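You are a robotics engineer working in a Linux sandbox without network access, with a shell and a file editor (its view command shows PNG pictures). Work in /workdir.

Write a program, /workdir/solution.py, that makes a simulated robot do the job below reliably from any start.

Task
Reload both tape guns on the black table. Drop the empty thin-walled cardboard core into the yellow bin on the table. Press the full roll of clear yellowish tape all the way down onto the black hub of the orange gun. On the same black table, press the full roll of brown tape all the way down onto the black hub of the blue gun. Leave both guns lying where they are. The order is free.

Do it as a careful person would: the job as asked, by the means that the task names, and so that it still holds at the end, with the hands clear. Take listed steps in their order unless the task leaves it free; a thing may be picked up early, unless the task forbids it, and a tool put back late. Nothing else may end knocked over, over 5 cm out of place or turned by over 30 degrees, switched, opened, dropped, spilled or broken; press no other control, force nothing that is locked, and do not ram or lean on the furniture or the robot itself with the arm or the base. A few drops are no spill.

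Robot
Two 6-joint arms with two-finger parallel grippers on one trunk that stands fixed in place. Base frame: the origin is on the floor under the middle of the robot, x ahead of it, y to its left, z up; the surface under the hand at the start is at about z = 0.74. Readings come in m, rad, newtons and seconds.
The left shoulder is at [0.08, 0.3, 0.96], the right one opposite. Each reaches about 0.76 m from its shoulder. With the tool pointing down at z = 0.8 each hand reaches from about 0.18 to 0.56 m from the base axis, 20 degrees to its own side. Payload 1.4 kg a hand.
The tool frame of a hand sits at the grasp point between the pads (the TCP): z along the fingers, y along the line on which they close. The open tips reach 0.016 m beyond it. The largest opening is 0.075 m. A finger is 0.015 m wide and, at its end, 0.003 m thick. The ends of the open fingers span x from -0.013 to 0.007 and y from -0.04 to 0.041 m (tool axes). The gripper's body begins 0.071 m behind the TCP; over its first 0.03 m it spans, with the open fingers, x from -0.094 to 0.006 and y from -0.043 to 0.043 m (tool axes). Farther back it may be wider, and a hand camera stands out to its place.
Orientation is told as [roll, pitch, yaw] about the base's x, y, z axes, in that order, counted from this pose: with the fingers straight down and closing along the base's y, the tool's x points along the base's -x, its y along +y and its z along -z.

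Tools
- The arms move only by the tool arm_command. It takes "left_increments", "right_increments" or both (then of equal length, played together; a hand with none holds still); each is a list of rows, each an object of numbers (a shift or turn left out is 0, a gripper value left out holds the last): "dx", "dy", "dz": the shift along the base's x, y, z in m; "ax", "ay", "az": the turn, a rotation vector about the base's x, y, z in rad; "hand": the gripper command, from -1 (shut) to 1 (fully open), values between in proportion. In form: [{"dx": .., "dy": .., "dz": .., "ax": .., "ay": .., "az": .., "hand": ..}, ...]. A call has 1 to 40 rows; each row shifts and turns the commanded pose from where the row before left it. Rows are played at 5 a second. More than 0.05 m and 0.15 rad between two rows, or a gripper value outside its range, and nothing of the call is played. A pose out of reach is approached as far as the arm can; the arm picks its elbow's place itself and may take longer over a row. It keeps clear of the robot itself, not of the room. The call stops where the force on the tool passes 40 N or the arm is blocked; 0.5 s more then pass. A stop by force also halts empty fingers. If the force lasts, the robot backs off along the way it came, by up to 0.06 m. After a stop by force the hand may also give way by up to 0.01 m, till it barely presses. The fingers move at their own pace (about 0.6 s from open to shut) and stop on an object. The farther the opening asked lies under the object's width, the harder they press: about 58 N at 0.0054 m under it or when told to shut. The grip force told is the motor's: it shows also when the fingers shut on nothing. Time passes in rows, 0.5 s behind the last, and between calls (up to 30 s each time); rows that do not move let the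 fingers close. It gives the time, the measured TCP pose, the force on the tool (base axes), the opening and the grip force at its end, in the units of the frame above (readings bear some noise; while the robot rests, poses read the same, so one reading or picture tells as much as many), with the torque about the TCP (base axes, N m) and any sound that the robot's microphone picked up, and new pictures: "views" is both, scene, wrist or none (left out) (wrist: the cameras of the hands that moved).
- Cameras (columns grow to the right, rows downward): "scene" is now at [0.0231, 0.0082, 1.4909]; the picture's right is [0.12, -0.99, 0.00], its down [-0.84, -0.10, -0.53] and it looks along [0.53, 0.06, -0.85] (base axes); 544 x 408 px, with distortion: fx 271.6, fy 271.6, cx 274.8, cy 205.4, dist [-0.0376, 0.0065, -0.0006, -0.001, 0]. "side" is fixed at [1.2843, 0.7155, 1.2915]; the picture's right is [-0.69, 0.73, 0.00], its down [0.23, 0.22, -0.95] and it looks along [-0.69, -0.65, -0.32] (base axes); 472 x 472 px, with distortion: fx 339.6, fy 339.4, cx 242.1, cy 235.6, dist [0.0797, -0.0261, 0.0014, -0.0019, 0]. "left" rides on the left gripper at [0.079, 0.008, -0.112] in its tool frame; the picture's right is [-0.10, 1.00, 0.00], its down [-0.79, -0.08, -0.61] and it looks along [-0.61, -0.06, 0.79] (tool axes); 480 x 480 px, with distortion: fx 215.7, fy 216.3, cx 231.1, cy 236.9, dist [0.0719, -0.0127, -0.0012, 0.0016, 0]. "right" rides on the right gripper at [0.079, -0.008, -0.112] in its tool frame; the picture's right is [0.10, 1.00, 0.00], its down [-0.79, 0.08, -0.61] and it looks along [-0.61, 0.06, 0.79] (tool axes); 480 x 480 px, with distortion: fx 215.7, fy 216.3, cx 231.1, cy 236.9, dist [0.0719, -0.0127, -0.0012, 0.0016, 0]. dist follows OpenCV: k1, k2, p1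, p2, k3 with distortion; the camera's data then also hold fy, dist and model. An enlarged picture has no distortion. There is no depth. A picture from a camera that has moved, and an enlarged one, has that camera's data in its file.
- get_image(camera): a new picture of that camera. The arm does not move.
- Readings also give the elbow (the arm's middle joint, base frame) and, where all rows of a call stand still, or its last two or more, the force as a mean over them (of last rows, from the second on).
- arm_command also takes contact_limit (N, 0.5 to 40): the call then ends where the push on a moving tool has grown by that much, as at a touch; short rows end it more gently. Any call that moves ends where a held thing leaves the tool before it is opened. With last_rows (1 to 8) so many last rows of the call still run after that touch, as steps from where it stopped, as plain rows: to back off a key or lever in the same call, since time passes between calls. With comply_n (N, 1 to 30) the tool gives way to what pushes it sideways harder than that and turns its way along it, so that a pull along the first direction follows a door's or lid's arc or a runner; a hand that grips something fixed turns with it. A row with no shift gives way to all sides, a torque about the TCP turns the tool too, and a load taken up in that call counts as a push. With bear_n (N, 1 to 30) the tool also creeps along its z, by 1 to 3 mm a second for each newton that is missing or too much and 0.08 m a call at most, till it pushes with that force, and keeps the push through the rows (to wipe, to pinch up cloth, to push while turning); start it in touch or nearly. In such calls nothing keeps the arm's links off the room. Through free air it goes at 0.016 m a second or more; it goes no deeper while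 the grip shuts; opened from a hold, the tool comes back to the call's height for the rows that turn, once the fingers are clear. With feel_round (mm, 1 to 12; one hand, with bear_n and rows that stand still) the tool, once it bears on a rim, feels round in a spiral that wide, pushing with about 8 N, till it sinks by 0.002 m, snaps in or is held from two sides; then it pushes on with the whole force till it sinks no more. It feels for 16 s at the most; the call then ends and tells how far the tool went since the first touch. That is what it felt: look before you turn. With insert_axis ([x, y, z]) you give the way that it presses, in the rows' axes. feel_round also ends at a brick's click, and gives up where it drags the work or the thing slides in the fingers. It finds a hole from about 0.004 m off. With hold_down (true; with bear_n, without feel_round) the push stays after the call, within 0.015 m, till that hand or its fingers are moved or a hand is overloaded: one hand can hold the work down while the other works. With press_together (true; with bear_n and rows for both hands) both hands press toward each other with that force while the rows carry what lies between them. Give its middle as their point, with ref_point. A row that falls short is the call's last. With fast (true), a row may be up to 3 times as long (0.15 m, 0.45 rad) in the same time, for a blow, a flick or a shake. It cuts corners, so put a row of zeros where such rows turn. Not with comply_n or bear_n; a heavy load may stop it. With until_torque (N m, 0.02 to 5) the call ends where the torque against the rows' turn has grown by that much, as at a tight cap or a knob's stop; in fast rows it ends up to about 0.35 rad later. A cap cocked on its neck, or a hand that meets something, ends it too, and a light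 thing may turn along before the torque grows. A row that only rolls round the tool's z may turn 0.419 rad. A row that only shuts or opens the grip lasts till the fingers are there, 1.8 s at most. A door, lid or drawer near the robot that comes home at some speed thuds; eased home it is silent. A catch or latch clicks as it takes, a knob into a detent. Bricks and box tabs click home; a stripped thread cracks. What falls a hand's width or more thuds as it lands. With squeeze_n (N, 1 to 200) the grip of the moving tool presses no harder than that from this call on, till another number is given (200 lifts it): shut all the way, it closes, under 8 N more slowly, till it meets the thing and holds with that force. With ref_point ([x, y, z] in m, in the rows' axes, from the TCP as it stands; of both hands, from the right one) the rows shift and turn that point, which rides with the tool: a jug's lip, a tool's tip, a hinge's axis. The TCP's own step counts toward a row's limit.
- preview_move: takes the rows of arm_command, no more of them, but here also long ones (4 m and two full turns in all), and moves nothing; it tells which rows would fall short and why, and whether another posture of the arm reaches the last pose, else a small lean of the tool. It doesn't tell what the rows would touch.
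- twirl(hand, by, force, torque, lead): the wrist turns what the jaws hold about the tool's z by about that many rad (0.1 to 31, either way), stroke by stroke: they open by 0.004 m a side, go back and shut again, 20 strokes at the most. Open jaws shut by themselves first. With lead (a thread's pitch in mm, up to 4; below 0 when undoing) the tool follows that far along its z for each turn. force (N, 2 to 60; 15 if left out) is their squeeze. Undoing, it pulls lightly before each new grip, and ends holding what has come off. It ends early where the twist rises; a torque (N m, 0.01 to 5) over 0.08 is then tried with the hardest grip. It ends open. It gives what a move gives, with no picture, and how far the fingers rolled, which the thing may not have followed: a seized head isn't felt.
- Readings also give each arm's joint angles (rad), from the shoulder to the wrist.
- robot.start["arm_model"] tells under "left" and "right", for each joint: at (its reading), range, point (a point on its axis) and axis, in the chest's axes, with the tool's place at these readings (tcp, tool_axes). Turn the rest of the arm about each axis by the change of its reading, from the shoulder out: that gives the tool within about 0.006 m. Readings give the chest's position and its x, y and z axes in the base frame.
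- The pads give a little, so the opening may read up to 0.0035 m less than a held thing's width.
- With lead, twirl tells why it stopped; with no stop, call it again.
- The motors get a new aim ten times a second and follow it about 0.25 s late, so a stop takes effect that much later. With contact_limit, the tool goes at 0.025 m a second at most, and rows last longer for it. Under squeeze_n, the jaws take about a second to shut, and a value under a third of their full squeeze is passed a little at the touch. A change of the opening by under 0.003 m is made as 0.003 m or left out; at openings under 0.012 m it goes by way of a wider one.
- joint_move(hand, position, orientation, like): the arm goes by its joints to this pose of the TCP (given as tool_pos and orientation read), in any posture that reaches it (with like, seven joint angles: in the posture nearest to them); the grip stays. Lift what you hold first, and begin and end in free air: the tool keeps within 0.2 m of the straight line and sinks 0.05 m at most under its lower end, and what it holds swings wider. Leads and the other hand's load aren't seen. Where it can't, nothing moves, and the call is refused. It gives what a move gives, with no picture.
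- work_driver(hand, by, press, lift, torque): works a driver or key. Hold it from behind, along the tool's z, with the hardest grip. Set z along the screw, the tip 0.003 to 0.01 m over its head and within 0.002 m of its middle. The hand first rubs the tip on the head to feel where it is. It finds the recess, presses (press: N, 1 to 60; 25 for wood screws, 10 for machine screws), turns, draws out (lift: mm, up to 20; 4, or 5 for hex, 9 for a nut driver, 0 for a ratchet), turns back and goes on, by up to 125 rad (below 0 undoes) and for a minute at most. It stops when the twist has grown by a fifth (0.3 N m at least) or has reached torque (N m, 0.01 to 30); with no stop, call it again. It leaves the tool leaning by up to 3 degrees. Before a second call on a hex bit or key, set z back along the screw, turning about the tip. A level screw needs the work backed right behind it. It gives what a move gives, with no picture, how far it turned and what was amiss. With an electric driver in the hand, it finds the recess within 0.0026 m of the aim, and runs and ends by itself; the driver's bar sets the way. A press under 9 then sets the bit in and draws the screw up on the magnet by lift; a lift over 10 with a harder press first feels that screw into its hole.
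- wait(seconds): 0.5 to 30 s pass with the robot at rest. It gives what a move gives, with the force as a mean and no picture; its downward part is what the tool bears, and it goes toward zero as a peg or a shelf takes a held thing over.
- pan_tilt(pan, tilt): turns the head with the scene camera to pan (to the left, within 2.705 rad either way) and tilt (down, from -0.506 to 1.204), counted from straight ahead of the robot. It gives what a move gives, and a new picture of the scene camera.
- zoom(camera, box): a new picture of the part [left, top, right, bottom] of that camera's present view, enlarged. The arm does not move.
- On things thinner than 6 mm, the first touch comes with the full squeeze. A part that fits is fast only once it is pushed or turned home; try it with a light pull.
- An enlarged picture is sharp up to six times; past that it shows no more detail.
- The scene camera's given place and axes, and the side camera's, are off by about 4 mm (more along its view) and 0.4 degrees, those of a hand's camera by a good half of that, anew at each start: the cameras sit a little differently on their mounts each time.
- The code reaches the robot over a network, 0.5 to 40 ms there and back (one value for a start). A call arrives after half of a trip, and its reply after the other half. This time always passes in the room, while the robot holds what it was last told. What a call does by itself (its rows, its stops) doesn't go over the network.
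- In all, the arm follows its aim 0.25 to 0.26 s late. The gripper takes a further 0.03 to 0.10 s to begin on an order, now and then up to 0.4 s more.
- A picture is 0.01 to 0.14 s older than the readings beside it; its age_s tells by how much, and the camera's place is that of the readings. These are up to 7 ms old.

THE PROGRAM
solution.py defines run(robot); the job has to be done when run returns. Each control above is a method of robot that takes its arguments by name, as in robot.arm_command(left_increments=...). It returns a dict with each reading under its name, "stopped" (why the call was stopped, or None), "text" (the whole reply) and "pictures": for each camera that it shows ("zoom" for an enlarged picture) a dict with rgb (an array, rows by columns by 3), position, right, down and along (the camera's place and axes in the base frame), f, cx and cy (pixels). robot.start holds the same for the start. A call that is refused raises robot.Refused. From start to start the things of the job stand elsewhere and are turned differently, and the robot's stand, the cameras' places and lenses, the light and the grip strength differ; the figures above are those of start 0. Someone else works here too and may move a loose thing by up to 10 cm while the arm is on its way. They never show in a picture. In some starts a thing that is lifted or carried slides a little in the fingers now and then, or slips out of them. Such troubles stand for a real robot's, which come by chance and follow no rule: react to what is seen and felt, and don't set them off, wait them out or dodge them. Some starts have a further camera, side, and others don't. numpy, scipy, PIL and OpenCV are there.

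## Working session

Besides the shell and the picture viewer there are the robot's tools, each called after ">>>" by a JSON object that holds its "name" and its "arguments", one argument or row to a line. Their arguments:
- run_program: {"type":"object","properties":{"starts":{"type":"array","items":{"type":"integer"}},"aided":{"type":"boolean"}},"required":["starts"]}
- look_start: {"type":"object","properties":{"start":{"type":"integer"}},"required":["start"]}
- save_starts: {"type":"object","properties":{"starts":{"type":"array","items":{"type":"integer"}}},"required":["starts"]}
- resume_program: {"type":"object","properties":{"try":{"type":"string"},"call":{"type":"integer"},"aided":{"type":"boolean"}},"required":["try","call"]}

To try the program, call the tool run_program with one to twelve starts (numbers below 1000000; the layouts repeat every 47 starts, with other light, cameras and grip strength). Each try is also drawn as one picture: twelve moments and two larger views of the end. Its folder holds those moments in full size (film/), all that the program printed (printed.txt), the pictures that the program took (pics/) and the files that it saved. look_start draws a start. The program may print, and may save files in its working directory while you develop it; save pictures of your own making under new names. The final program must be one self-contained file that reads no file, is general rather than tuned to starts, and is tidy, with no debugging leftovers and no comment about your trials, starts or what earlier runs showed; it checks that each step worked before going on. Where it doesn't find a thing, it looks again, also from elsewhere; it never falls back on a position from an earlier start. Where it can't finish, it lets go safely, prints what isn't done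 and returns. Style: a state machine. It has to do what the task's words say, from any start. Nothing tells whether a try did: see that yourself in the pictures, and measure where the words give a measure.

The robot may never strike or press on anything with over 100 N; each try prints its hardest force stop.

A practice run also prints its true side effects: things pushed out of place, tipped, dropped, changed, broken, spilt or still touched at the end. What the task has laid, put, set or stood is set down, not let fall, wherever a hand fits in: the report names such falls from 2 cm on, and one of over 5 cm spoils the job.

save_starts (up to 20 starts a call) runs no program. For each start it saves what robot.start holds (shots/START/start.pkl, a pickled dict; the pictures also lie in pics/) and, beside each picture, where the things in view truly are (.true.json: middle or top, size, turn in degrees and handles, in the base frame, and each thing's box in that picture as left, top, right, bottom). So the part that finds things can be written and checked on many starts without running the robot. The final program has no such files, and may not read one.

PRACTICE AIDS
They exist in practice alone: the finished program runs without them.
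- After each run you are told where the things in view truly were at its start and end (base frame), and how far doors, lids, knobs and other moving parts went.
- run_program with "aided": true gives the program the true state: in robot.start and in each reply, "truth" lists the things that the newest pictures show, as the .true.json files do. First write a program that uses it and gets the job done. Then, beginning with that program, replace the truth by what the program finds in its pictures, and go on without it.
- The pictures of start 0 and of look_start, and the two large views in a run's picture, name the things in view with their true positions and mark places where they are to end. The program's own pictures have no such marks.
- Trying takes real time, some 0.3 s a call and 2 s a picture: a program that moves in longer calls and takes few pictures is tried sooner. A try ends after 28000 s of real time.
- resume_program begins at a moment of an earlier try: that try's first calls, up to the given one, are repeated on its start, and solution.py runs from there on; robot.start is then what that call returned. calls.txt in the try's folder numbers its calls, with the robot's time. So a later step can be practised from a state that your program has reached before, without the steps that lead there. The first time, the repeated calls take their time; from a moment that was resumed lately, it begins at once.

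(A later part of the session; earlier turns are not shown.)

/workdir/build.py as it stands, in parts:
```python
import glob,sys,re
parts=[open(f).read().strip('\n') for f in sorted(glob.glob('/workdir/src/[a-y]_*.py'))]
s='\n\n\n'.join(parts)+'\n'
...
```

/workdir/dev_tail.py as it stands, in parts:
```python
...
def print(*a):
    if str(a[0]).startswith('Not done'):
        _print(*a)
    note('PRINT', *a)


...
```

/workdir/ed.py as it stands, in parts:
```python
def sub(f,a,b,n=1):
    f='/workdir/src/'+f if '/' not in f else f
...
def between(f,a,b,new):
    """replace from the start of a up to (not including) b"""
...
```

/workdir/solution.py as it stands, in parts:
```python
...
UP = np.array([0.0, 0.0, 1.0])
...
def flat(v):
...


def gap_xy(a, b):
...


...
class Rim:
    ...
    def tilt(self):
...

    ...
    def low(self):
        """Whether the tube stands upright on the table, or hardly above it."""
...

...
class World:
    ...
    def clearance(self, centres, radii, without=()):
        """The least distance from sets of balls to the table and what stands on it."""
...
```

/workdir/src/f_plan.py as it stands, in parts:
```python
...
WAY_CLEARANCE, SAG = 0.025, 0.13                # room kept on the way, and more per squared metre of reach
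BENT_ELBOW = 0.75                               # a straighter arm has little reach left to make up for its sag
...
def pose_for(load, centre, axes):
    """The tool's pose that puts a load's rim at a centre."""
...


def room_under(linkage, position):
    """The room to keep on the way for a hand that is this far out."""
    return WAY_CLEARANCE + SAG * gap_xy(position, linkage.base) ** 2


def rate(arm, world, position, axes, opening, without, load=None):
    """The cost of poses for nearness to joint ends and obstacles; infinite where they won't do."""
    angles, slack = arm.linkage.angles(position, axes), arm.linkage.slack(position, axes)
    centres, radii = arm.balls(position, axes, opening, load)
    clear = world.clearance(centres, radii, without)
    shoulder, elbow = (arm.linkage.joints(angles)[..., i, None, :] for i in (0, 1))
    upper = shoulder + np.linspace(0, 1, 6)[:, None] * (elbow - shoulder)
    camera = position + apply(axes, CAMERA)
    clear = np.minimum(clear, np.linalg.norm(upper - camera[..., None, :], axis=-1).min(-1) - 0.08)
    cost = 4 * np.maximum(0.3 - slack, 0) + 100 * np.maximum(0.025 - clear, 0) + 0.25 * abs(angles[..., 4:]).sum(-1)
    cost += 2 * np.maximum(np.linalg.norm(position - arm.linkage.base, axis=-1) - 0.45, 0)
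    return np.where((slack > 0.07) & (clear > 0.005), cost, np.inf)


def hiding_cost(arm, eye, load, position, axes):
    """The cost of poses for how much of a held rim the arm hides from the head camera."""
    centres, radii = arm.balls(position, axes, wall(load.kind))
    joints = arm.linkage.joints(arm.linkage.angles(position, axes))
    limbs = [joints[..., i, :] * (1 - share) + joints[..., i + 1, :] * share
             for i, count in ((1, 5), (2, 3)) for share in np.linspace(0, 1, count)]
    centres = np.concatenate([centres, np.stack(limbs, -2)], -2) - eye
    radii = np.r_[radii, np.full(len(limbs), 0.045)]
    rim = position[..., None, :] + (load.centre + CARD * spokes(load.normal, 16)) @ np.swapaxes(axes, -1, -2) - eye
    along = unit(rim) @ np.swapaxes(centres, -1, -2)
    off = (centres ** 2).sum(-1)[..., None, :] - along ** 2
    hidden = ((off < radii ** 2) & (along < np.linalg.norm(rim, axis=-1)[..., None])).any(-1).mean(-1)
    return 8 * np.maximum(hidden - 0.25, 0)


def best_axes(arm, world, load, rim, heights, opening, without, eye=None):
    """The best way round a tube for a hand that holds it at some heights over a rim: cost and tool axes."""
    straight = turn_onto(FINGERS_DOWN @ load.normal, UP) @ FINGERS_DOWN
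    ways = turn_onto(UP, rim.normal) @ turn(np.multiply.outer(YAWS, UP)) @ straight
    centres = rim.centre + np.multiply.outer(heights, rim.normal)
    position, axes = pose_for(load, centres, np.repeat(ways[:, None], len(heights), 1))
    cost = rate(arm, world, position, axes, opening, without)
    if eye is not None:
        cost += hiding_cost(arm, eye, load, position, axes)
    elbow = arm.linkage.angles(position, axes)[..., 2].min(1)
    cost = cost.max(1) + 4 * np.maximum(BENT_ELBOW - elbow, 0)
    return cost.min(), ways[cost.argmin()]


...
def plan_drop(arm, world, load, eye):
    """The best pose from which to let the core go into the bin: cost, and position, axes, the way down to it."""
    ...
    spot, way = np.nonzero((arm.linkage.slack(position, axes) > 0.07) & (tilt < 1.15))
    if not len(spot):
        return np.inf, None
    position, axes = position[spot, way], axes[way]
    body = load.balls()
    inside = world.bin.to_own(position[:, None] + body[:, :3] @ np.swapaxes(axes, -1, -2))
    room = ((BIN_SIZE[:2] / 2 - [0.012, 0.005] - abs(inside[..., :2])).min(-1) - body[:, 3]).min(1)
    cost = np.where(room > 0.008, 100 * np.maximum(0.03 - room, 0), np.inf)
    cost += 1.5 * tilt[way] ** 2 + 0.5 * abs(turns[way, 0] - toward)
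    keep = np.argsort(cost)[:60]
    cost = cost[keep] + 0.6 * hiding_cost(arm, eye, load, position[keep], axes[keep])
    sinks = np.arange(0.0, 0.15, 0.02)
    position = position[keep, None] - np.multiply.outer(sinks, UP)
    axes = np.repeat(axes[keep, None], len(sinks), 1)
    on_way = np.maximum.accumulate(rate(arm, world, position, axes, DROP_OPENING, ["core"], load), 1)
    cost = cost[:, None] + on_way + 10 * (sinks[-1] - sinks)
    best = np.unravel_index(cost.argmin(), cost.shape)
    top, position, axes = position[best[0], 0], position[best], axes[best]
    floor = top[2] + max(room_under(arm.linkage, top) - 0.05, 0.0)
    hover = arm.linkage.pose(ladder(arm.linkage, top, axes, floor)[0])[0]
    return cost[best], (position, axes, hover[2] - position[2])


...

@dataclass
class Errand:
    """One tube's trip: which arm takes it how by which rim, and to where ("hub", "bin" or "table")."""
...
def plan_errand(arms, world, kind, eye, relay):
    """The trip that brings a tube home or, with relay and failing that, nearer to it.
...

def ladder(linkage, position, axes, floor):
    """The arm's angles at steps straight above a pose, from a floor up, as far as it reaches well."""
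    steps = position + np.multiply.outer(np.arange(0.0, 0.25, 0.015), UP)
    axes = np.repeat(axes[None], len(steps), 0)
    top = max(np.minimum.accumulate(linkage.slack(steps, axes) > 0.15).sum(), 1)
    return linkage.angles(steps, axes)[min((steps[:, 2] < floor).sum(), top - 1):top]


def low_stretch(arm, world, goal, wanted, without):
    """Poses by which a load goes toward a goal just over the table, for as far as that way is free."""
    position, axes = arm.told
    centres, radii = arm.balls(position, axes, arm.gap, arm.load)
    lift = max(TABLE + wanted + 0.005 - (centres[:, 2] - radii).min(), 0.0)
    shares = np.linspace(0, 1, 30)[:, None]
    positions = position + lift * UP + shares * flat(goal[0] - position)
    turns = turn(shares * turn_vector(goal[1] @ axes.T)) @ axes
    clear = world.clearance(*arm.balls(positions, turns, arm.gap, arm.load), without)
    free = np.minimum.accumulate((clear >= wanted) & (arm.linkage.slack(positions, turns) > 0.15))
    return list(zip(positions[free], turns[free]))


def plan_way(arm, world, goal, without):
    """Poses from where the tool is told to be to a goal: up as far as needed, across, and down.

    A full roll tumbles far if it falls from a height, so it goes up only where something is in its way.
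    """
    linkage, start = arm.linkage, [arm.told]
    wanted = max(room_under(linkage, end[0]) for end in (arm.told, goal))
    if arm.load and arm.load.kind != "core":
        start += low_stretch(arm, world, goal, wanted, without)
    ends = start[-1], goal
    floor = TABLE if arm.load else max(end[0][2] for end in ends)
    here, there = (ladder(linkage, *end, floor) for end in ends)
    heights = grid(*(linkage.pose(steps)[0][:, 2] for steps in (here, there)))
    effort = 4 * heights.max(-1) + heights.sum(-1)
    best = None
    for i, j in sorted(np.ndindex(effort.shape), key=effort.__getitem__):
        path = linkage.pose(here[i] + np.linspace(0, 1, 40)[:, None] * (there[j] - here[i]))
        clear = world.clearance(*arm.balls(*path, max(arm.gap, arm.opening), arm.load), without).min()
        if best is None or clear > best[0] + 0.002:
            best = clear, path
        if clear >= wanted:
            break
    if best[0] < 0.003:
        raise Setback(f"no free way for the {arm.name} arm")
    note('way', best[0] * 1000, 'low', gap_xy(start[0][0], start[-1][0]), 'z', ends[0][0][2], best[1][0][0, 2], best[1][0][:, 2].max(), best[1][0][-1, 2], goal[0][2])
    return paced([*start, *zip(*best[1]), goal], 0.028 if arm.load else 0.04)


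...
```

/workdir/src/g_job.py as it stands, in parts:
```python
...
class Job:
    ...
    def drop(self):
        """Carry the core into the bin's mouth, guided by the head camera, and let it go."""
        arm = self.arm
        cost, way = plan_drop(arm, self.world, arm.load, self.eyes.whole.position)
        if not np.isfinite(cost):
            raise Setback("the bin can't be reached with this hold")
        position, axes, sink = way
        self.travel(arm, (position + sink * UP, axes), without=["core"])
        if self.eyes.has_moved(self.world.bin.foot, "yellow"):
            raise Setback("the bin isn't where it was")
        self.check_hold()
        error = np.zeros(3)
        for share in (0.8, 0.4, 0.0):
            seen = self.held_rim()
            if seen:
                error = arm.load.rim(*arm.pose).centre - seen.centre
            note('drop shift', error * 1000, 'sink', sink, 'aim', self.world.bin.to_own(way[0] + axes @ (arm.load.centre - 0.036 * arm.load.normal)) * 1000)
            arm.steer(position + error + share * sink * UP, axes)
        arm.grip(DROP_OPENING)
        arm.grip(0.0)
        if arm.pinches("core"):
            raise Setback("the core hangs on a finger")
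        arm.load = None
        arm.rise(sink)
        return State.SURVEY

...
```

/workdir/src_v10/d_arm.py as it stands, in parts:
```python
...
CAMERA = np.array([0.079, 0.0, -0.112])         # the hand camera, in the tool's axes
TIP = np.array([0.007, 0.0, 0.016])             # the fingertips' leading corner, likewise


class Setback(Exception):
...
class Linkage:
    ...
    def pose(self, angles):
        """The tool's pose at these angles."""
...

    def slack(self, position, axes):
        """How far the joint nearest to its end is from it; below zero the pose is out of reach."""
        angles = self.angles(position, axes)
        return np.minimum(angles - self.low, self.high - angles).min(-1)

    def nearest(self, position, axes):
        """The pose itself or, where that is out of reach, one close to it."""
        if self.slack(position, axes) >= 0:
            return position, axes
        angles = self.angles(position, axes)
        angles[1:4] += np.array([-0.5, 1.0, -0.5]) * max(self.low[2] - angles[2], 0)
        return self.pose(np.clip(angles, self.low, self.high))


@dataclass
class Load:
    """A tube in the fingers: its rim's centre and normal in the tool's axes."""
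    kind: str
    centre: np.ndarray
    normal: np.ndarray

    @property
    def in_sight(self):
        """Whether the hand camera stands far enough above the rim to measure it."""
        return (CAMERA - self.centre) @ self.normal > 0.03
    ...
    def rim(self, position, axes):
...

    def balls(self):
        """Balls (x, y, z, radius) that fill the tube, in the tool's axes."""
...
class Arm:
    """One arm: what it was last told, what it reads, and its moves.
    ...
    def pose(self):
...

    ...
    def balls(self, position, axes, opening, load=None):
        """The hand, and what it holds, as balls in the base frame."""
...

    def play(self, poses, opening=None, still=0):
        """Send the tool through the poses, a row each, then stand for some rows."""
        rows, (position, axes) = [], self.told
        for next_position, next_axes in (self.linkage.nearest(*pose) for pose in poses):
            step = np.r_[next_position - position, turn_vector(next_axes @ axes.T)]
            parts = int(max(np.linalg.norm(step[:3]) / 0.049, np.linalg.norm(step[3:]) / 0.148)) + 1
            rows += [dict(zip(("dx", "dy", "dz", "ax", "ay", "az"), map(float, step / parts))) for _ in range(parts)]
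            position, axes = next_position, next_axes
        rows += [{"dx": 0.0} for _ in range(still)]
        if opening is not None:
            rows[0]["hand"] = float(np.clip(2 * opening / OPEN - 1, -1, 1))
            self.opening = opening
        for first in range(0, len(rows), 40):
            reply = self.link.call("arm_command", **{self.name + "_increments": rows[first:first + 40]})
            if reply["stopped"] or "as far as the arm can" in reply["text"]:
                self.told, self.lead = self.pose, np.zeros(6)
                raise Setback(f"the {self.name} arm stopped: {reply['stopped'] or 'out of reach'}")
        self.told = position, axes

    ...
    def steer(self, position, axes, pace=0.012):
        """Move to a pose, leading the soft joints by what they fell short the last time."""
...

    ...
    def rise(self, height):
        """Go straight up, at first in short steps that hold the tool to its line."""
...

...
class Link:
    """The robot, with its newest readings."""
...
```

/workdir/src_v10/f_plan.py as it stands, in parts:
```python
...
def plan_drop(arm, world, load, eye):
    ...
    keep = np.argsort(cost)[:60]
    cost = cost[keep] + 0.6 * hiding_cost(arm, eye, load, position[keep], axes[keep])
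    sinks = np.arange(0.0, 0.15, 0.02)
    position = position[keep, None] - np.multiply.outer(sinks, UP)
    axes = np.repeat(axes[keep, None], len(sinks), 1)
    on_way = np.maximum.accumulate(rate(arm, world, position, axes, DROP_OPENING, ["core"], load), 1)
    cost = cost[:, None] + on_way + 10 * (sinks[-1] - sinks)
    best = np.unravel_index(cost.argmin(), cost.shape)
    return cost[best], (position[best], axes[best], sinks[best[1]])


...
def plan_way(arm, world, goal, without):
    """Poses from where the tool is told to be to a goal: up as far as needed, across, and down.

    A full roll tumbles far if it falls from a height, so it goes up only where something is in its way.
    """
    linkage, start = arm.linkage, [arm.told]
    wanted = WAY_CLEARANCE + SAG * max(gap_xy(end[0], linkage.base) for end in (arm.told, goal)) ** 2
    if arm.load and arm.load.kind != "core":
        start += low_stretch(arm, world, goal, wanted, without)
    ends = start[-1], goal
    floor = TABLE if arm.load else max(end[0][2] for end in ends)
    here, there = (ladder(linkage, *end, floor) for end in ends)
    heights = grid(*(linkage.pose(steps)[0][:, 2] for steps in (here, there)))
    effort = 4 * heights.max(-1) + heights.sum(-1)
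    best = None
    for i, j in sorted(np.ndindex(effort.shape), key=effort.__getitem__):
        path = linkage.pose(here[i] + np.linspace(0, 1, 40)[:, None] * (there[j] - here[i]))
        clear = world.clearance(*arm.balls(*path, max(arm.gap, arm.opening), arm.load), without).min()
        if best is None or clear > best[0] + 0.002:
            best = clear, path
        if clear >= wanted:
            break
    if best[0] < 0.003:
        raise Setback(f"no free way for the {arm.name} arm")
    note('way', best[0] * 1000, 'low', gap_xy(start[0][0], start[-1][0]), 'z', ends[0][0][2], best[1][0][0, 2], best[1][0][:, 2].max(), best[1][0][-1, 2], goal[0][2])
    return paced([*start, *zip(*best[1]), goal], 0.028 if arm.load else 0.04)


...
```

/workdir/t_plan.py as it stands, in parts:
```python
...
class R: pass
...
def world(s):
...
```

```bash
cd /workdir
cat > /tmp/e.py <<'E'
import sys; sys.path.insert(0,'/workdir')
from ed import *
# undo the raised hover
sub('f_plan.py','''    top, position, axes = position[best[0], 0], position[best], axes[best]
    floor = top[2] + max(room_under(arm.linkage, top) - 0.05, 0.0)
    hover = arm.linkage.pose(ladder(arm.linkage, top, axes, floor)[0])[0]
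    return cost[best], (position, axes, hover[2] - position[2])
''','''    return cost[best], (position[best], axes[best], sinks[best[1]])
''')
sub('f_plan.py','''    wanted = max(room_under(linkage, end[0]) for end in (arm.told, goal))
''','''    wanted = WAY_CLEARANCE + SAG * max(gap_xy(end[0], linkage.base) for end in (arm.told, goal)) ** 2
''')
between('f_plan.py','def room_under(','def rate(','')
# linkage
between('d_arm.py','    def slack(self, position, axes):','@dataclass\nclass Load','''    def slack(self, position, axes):
        """How far the joint nearest to its end is from it; below zero the pose is out of reach."""
        angles = self.angles(position, axes)
        return np.minimum(angles - self.low, self.high - angles).min(-1)

    @staticmethod
    def drawn_in(angles, elbow):
        """The angles with the hand drawn toward the shoulder until the elbow is at least that bent."""
        return angles + np.maximum(elbow - angles[..., 2:3], 0) * [0.0, -0.5, 1.0, -0.5, 0.0, 0.0]

    def nearest(self, position, axes):
        """The pose itself or, where that is out of reach, one close to it."""
        if self.slack(position, axes) >= 0:
            return position, axes
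        return self.pose(np.clip(self.drawn_in(self.angles(position, axes), self.low[2]), self.low, self.high))

    def heed_stop(self, position, axes):
        """An arm that is stopped nearly at full stretch is not stretched that far again."""
        elbow = self.angles(position, axes)[2]
        if elbow < EASY_ELBOW:
            self.low[2] = max(self.low[2], elbow + 0.06)


''')
sub('d_arm.py','''                self.told, self.lead = self.pose, np.zeros(6)
                raise''','''                self.told, self.lead = self.pose, np.zeros(6)
                self.linkage.heed_stop(*self.told)
                raise''')
sub('d_arm.py','''TIP = np.array([0.007, 0.0, 0.016])             # the fingertips' leading corner, likewise
''','''TIP = np.array([0.007, 0.0, 0.016])             # the fingertips' leading corner, likewise
EASY_ELBOW = 0.55                               # the elbow is made straighter only where the work needs it
''')
between('f_plan.py','def ladder(','def low_stretch','''def ladder(linkage, position, axes, floor):
    """The arm's angles at steps above a pose, from a floor up; the steps draw in rather than stretch the arm."""
    steps = position + np.multiply.outer(np.arange(0.0, 0.25, 0.015), UP)
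    angles = linkage.angles(steps, np.repeat(axes[None], len(steps), 0))
    angles = linkage.drawn_in(angles, min(angles[0, 2], max(EASY_ELBOW, linkage.low[2])))
    room = np.minimum(np.delete(angles - linkage.low, 2, 1).min(1), (linkage.high - angles).min(1))
    top = max(np.minimum.accumulate(room > 0.15).sum(), 1)
    return angles[min((steps[:, 2] < floor).sum(), top - 1):top]


''')
sub('f_plan.py','''    cost += 1.5 * tilt[way] ** 2 + 0.5 * abs(turns[way, 0] - toward)
''','''    cost += 1.5 * tilt[way] ** 2 + 0.5 * abs(turns[way, 0] - toward) + stretch_cost(arm, position, axes)
''')
sub('f_plan.py','''    elbow = arm.linkage.angles(position, axes)[..., 2].min(1)
    cost = cost.max(1) + 4 * np.maximum(BENT_ELBOW - elbow, 0)
''','''    cost = cost.max(1) + stretch_cost(arm, position, axes).max(1)
''')
sub('f_plan.py','''def hiding_cost(''','''def stretch_cost(arm, position, axes):
    """The cost of poses for how straight they make the elbow."""
    return 4 * np.maximum(BENT_ELBOW - arm.linkage.angles(position, axes)[..., 2], 0)


def hiding_cost(''')
sub('g_job.py','''            arm.steer(position + error + share * sink * UP, axes)
''','''            arm.steer(position + flat(error) + min(error[2] + share * sink, sink) * UP, axes)
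''')
sub('g_job.py','''        arm.rise(sink)
''','''        arm.rise(max(sink - max(error[2], 0.0), 0.02))
''')
E
python3 /tmp/e.py; python3 build.py dev_tail.py; cat > /tmp/t3.py <<'E'
import sys; sys.path.insert(0,'/workdir')
import os; os.chdir('/workdir')
import importlib.util, importlib.machinery
import t_plan
from t_plan import *
import solution as new
new.note=lambda *a: None
old=importlib.machinery.SourceFileLoader('old','/workdir/solution_v10.py.bak').load_module()
from multiprocessing import Pool
def one(M,s):
    r=R(); r.start=pickle.load(open(f'shots/{s}/start.pkl','rb')); L=M.Link(r)
    arms=[M.Arm(L,'left'),M.Arm(L,'right')]; w=world(s); eye=np.array([0.023,0,1.49])
    e=M.plan_errand(arms,w,'core',eye,True)
    if e is None: return 'NONE'
    c,(p,Q,sink)=M.plan_drop(e.arm,w,e.load,eye)
    top=p+sink*UP; a=e.arm; a.load=e.load; a.opening=0
    a.told=M.pose_for(e.load,e.rim.centre+0.05*UP,e.axes)
    way=M.plan_way(a,w,(top,Q),['core'])
    P=np.array([x for x,_ in way]); A=np.array([x for _,x in way])
    an=a.linkage.angles(P,A)
    cl=w.clearance(*a.balls(P,A,0.005,e.load),['core'])
    far=np.linalg.norm((P-a.linkage.base)[:,:2],axis=1)>0.45
    return '%s p%2.0f tilt%2.0f sink%.2f el%.2f wayel%.2f clr%2.0f top%.2f'%(e.goal,np.degrees(np.arccos(-Q[2,2])),np.degrees(np.arccos((Q@e.load.normal)[2])),sink,a.linkage.angles(top,Q)[2],an[:,2].min(),cl[far].min()*1000,P[:,2].max())
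def f(s): return '%2d'%s,one(old,s),'|',one(new,s)
with Pool(4) as p:
    for r in p.map(f,range(47)): print(*r)
E
python3 /tmp/t3.py; rm -f log.txt; cp solution_v10.py.bak solution.py
```

```text
 0 bin p80 tilt45 sink0.04 el0.64 wayel0.45 clr60 top1.04 | bin p90 tilt55 sink0.04 el0.86 wayel0.70 clr47 top1.05
 1 bin p50 tilt10 sink0.12 el0.49 wayel0.49 clr49 top1.02 | bin p50 tilt15 sink0.08 el0.67 wayel0.57 clr55 top1.02
 2 bin p70 tilt30 sink0.08 el0.61 wayel0.50 clr56 top1.09 | bin p70 tilt35 sink0.08 el0.64 wayel0.57 clr56 top1.03
 3 bin p60 tilt25 sink0.06 el0.51 wayel0.43 clr55 top1.05 | bin p70 tilt35 sink0.06 el0.82 wayel0.60 clr55 top1.03
 4 bin p80 tilt40 sink0.04 el0.77 wayel0.55 clr62 top1.04 | bin p80 tilt40 sink0.04 el0.77 wayel0.57 clr62 top1.04
 5 bin p80 tilt45 sink0.04 el0.75 wayel0.59 clr57 top1.04 | bin p80 tilt45 sink0.04 el0.75 wayel0.59 clr57 top1.04
 6 bin p60 tilt20 sink0.08 el0.53 wayel0.47 clr55 top1.01 | bin p70 tilt30 sink0.08 el0.96 wayel0.85 clr55 top1.02
 7 bin p40 tilt 5 sink0.08 el0.66 wayel0.59 clr56 top1.02 | bin p40 tilt 5 sink0.08 el0.71 wayel0.65 clr55 top1.02
 8 bin p70 tilt30 sink0.06 el0.55 wayel0.42 clr55 top1.08 | bin p70 tilt35 sink0.06 el0.75 wayel0.60 clr55 top1.04
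 9 bin p50 tilt15 sink0.10 el0.34 wayel0.34 clr53 top1.04 | bin p60 tilt20 sink0.10 el0.82 wayel0.66 clr56 top1.03
10 bin p70 tilt35 sink0.06 el0.54 wayel0.49 clr55 top1.05 | bin p70 tilt35 sink0.06 el0.72 wayel0.57 clr55 top1.04
11 bin p50 tilt15 sink0.10 el0.74 wayel0.49 clr55 top1.02 | bin p50 tilt15 sink0.10 el0.74 wayel0.57 clr55 top1.02
12 bin p60 tilt20 sink0.10 el0.78 wayel0.58 clr56 top1.04 | bin p60 tilt20 sink0.10 el0.78 wayel0.58 clr56 top1.04
13 bin p70 tilt30 sink0.04 el0.54 wayel0.49 clr56 top1.04 | bin p80 tilt40 sink0.04 el0.90 wayel0.71 clr40 top1.04
14 bin p50 tilt10 sink0.12 el0.47 wayel0.47 clr48 top1.04 | bin p50 tilt15 sink0.08 el0.69 wayel0.56 clr55 top1.04
15 bin p70 tilt35 sink0.06 el0.67 wayel0.49 clr55 top1.05 | bin p70 tilt35 sink0.06 el0.67 wayel0.57 clr55 top1.05
16 bin p60 tilt20 sink0.08 el0.68 wayel0.45 clr55 top1.05 | bin p60 tilt25 sink0.08 el0.82 wayel0.64 clr56 top1.03
17 bin p70 tilt30 sink0.08 el0.46 wayel0.46 clr55 top1.01 | bin p80 tilt40 sink0.04 el0.85 wayel0.71 clr52 top1.07
18 bin p70 tilt35 sink0.04 el0.69 wayel0.45 clr60 top1.03 | bin p70 tilt35 sink0.04 el0.69 wayel0.57 clr60 top1.03
19 bin p70 tilt30 sink0.08 el0.42 wayel0.42 clr55 top1.02 | bin p80 tilt40 sink0.04 el0.82 wayel0.62 clr41 top1.05
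20 bin p70 tilt35 sink0.06 el0.66 wayel0.47 clr55 top1.06 | bin p80 tilt45 sink0.06 el0.84 wayel0.64 clr41 top1.04
21 bin p60 tilt25 sink0.06 el0.67 wayel0.45 clr55 top1.05 | bin p60 tilt20 sink0.06 el0.78 wayel0.60 clr55 top1.03
22 bin p80 tilt45 sink0.06 el0.69 wayel0.44 clr35 top1.06 | bin p80 tilt45 sink0.06 el0.69 wayel0.57 clr35 top1.06
23 bin p80 tilt45 sink0.06 el0.55 wayel0.48 clr42 top1.02 | bin p80 tilt45 sink0.06 el0.73 wayel0.58 clr55 top1.04
24 bin p60 tilt25 sink0.10 el0.37 wayel0.37 clr54 top1.05 | bin p70 tilt35 sink0.04 el0.82 wayel0.69 clr60 top1.03
25 bin p70 tilt35 sink0.04 el0.59 wayel0.48 clr60 top1.07 | bin p70 tilt35 sink0.04 el0.75 wayel0.58 clr60 top1.03
26 bin p50 tilt15 sink0.12 el0.46 wayel0.46 clr53 top1.04 | bin p60 tilt20 sink0.10 el0.88 wayel0.71 clr56 top1.03
27 bin p60 tilt25 sink0.06 el0.58 wayel0.42 clr55 top1.00 | bin p60 tilt25 sink0.06 el0.75 wayel0.57 clr55 top1.02
28 bin p70 tilt35 sink0.06 el0.56 wayel0.43 clr55 top1.05 | bin p70 tilt35 sink0.06 el0.73 wayel0.57 clr55 top1.04
29 bin p80 tilt45 sink0.06 el0.69 wayel0.45 clr36 top1.06 | bin p80 tilt45 sink0.06 el0.69 wayel0.57 clr36 top1.05
30 bin p60 tilt25 sink0.08 el0.39 wayel0.39 clr55 top1.06 | bin p70 tilt35 sink0.04 el0.88 wayel0.75 clr55 top1.04
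31 bin p70 tilt35 sink0.04 el0.54 wayel0.48 clr59 top1.10 | bin p80 tilt45 sink0.04 el0.83 wayel0.68 clr62 top1.03
32 bin p50 tilt15 sink0.08 el0.55 wayel0.47 clr55 top1.10 | bin p60 tilt25 sink0.06 el0.97 wayel0.82 clr55 top1.02
33 bin p60 tilt25 sink0.06 el0.73 wayel0.52 clr55 top1.04 | bin p60 tilt25 sink0.06 el0.86 wayel0.69 clr55 top1.03
34 bin p60 tilt20 sink0.10 el0.47 wayel0.47 clr50 top1.06 | bin p70 tilt35 sink0.04 el0.94 wayel0.77 clr60 top1.03
35 bin p70 tilt30 sink0.06 el0.54 wayel0.49 clr55 top1.06 | bin p80 tilt40 sink0.04 el0.89 wayel0.70 clr40 top1.04
36 bin p60 tilt25 sink0.06 el0.60 wayel0.46 clr55 top1.03 | bin p60 tilt25 sink0.06 el0.77 wayel0.57 clr55 top1.04
37 bin p70 tilt35 sink0.04 el0.79 wayel0.64 clr56 top1.05 | bin p70 tilt35 sink0.04 el0.79 wayel0.64 clr56 top1.05
38 bin p60 tilt25 sink0.04 el0.56 wayel0.50 clr56 top1.06 | bin p70 tilt35 sink0.04 el0.97 wayel0.80 clr58 top1.03
39 bin p50 tilt10 sink0.10 el0.52 wayel0.44 clr55 top1.06 | bin p60 tilt20 sink0.10 el0.98 wayel0.83 clr55 top1.03
40 bin p70 tilt35 sink0.06 el0.50 wayel0.44 clr60 top1.07 | bin p80 tilt45 sink0.04 el0.85 wayel0.71 clr58 top1.04
41 bin p80 tilt45 sink0.04 el0.54 wayel0.46 clr64 top1.07 | bin p90 tilt55 sink0.04 el0.80 wayel0.63 clr48 top1.05
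42 bin p60 tilt25 sink0.04 el0.56 wayel0.49 clr57 top1.08 | bin p70 tilt35 sink0.04 el0.92 wayel0.79 clr59 top1.03
43 bin p70 tilt35 sink0.04 el0.64 wayel0.46 clr60 top1.04 | bin p80 tilt45 sink0.04 el0.95 wayel0.83 clr64 top1.03
44 bin p40 tilt 5 sink0.08 el0.70 wayel0.54 clr55 top1.02 | bin p40 tilt 5 sink0.08 el0.73 wayel0.57 clr55 top1.02
45 bin p60 tilt20 sink0.08 el0.55 wayel0.49 clr55 top1.02 | bin p70 tilt35 sink0.04 el0.99 wayel0.82 clr57 top1.03
46 bin p60 tilt25 sink0.06 el0.88 wayel0.73 clr55 top1.02 | bin p60 tilt25 sink0.06 el0.88 wayel0.73 clr55 top1.02
```

```bash
cd /workdir; ls; wc -l src/*; diff -r src src_v10
```

```text
build.py
cal.py
camerr.pkl
d_.py
dev.py
dev_elbow.py
dev_lay.py
dev_perch.py
dev_resume.py
dev_spill.py
dev_tail.py
ed.py
exp_head.py
fin.py
hand_best.pkl
jerr.py
kin.py
lg.sh
mont.py
pics
runs
shots
sl.sh
solution.py
solution_v10.py.bak
solution_v6.py.bak
solution_v9.py.bak
src
src_v10
src_v2
src_v3
src_v4
src_v5
src_v6
src_v7
src_v8
src_v9
start0
summ.py
t_bin.py
t_cost.py
t_fall.py
t_far.py
t_geo.py
t_hand.py
t_held.py
t_lag.py
t_lying.py
t_mount.py
t_perch.py
t_plan.py
t_plate.py
t_push.py
t_rad.py
t_rim.py
t_roll.py
t_roll2.py
t_sag.py
t_scale.py
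t_see.py
t_show.py
t_things.py
t_told.py
t_yaw.py
tab.py
tl.sh
v
  126 src/a_base.py
  196 src/b_vision.py
  203 src/c_things.py
  284 src/d_arm.py
  206 src/e_world.py
  280 src/f_plan.py
  367 src/g_job.py
 1662 total
diff -r src/d_arm.py src_v10/d_arm.py
6d5
< EASY_ELBOW = 0.55                               # the elbow is made straighter only where the work needs it
82,86d80
<     @staticmethod
<     def drawn_in(angles, elbow):
<         """The angles with the hand drawn toward the shoulder until the elbow is at least that bent."""
<         return angles + np.maximum(elbow - angles[..., 2:3], 0) * [0.0, -0.5, 1.0, -0.5, 0.0, 0.0]
< 
91,97c85,87
<         return self.pose(np.clip(self.drawn_in(self.angles(position, axes), self.low[2]), self.low, self.high))
< 
<     def heed_stop(self, position, axes):
<         """An arm that is stopped nearly at full stretch is not stretched that far again."""
<         elbow = self.angles(position, axes)[2]
<         if elbow < EASY_ELBOW:
<             self.low[2] = max(self.low[2], elbow + 0.06)
---
>         angles = self.angles(position, axes)
>         angles[1:4] += np.array([-0.5, 1.0, -0.5]) * max(self.low[2] - angles[2], 0)
>         return self.pose(np.clip(angles, self.low, self.high))
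204d193
<                 self.linkage.heed_stop(*self.told)
diff -r src/f_plan.py src_v10/f_plan.py
39,43d38
< def stretch_cost(arm, position, axes):
<     """The cost of poses for how straight they make the elbow."""
<     return 4 * np.maximum(BENT_ELBOW - arm.linkage.angles(position, axes)[..., 2], 0)
< 
< 
68c63,64
<     cost = cost.max(1) + stretch_cost(arm, position, axes).max(1)
---
>     elbow = arm.linkage.angles(position, axes)[..., 2].min(1)
>     cost = cost.max(1) + 4 * np.maximum(BENT_ELBOW - elbow, 0)
111c107
<     cost += 1.5 * tilt[way] ** 2 + 0.5 * abs(turns[way, 0] - toward) + stretch_cost(arm, position, axes)
---
>     cost += 1.5 * tilt[way] ** 2 + 0.5 * abs(turns[way, 0] - toward)
220c216
<     """The arm's angles at steps above a pose, from a floor up; the steps draw in rather than stretch the arm."""
---
>     """The arm's angles at steps straight above a pose, from a floor up, as far as it reaches well."""
222,226c218,220
<     angles = linkage.angles(steps, np.repeat(axes[None], len(steps), 0))
<     angles = linkage.drawn_in(angles, min(angles[0, 2], max(EASY_ELBOW, linkage.low[2])))
<     room = np.minimum(np.delete(angles - linkage.low, 2, 1).min(1), (linkage.high - angles).min(1))
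<     top = max(np.minimum.accumulate(room > 0.15).sum(), 1)
<     return angles[min((steps[:, 2] < floor).sum(), top - 1):top]
---
>     axes = np.repeat(axes[None], len(steps), 0)
>     top = max(np.minimum.accumulate(linkage.slack(steps, axes) > 0.15).sum(), 1)
>     return linkage.angles(steps, axes)[min((steps[:, 2] < floor).sum(), top - 1):top]
diff -r src/g_job.py src_v10/g_job.py
125c125
<         """The held tube's rim as the head camera sees it, or None; it may hang well under what the arm reads."""
---
>         """The held tube's rim as the head camera sees it, or None."""
127,133c127
<         for within, least in ((0.025, 0.4), (0.05, 0.5)):
<             view = self.eyes.close_up(expected.centre, 0.03 + 2 * within)
<             rim = self.rim_near(view, expected, within=within, least=least, lean=0.2)
<             note('held', within, rim and ((rim.centre - expected.centre) * 1000, rim.support))
<             if rim:
<                 return rim
<         return None
---
>         return self.rim_near(self.eyes.close_up(expected.centre, 0.08), expected, within=0.025, lean=0.2)
250c244
<         """Carry the core into the bin's mouth, guided by the head camera, and let it go."""
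---
>         """Carry the core into the bin's mouth and let it go."""
260,266c254,259
<         error = np.zeros(3)
<         for share in (0.8, 0.4, 0.0):
<             seen = self.held_rim()
<             if seen:
<                 error = arm.load.rim(*arm.pose).centre - seen.centre
<             note('drop shift', error * 1000, 'sink', sink, 'aim', self.world.bin.to_own(way[0] + axes @ (arm.load.centre - 0.036 * arm.load.normal)) * 1000)
<             arm.steer(position + flat(error) + min(error[2] + share * sink, sink) * UP, axes)
---
>         seen = self.held_rim()
>         if seen:
>             position = position + arm.load.rim(*arm.pose).centre - seen.centre
>         note('drop shift', (position - way[0]) * 1000, 'sink', sink, 'aim', self.world.bin.to_own(way[0] + axes @ (arm.load.centre - 0.036 * arm.load.normal)) * 1000)
>         for share in (0.5, 0.0):
>             arm.steer(position + share * sink * UP, axes)
272c265
<         arm.rise(max(sink - max(error[2], 0.0), 0.02))
---
>         arm.rise(sink)
```

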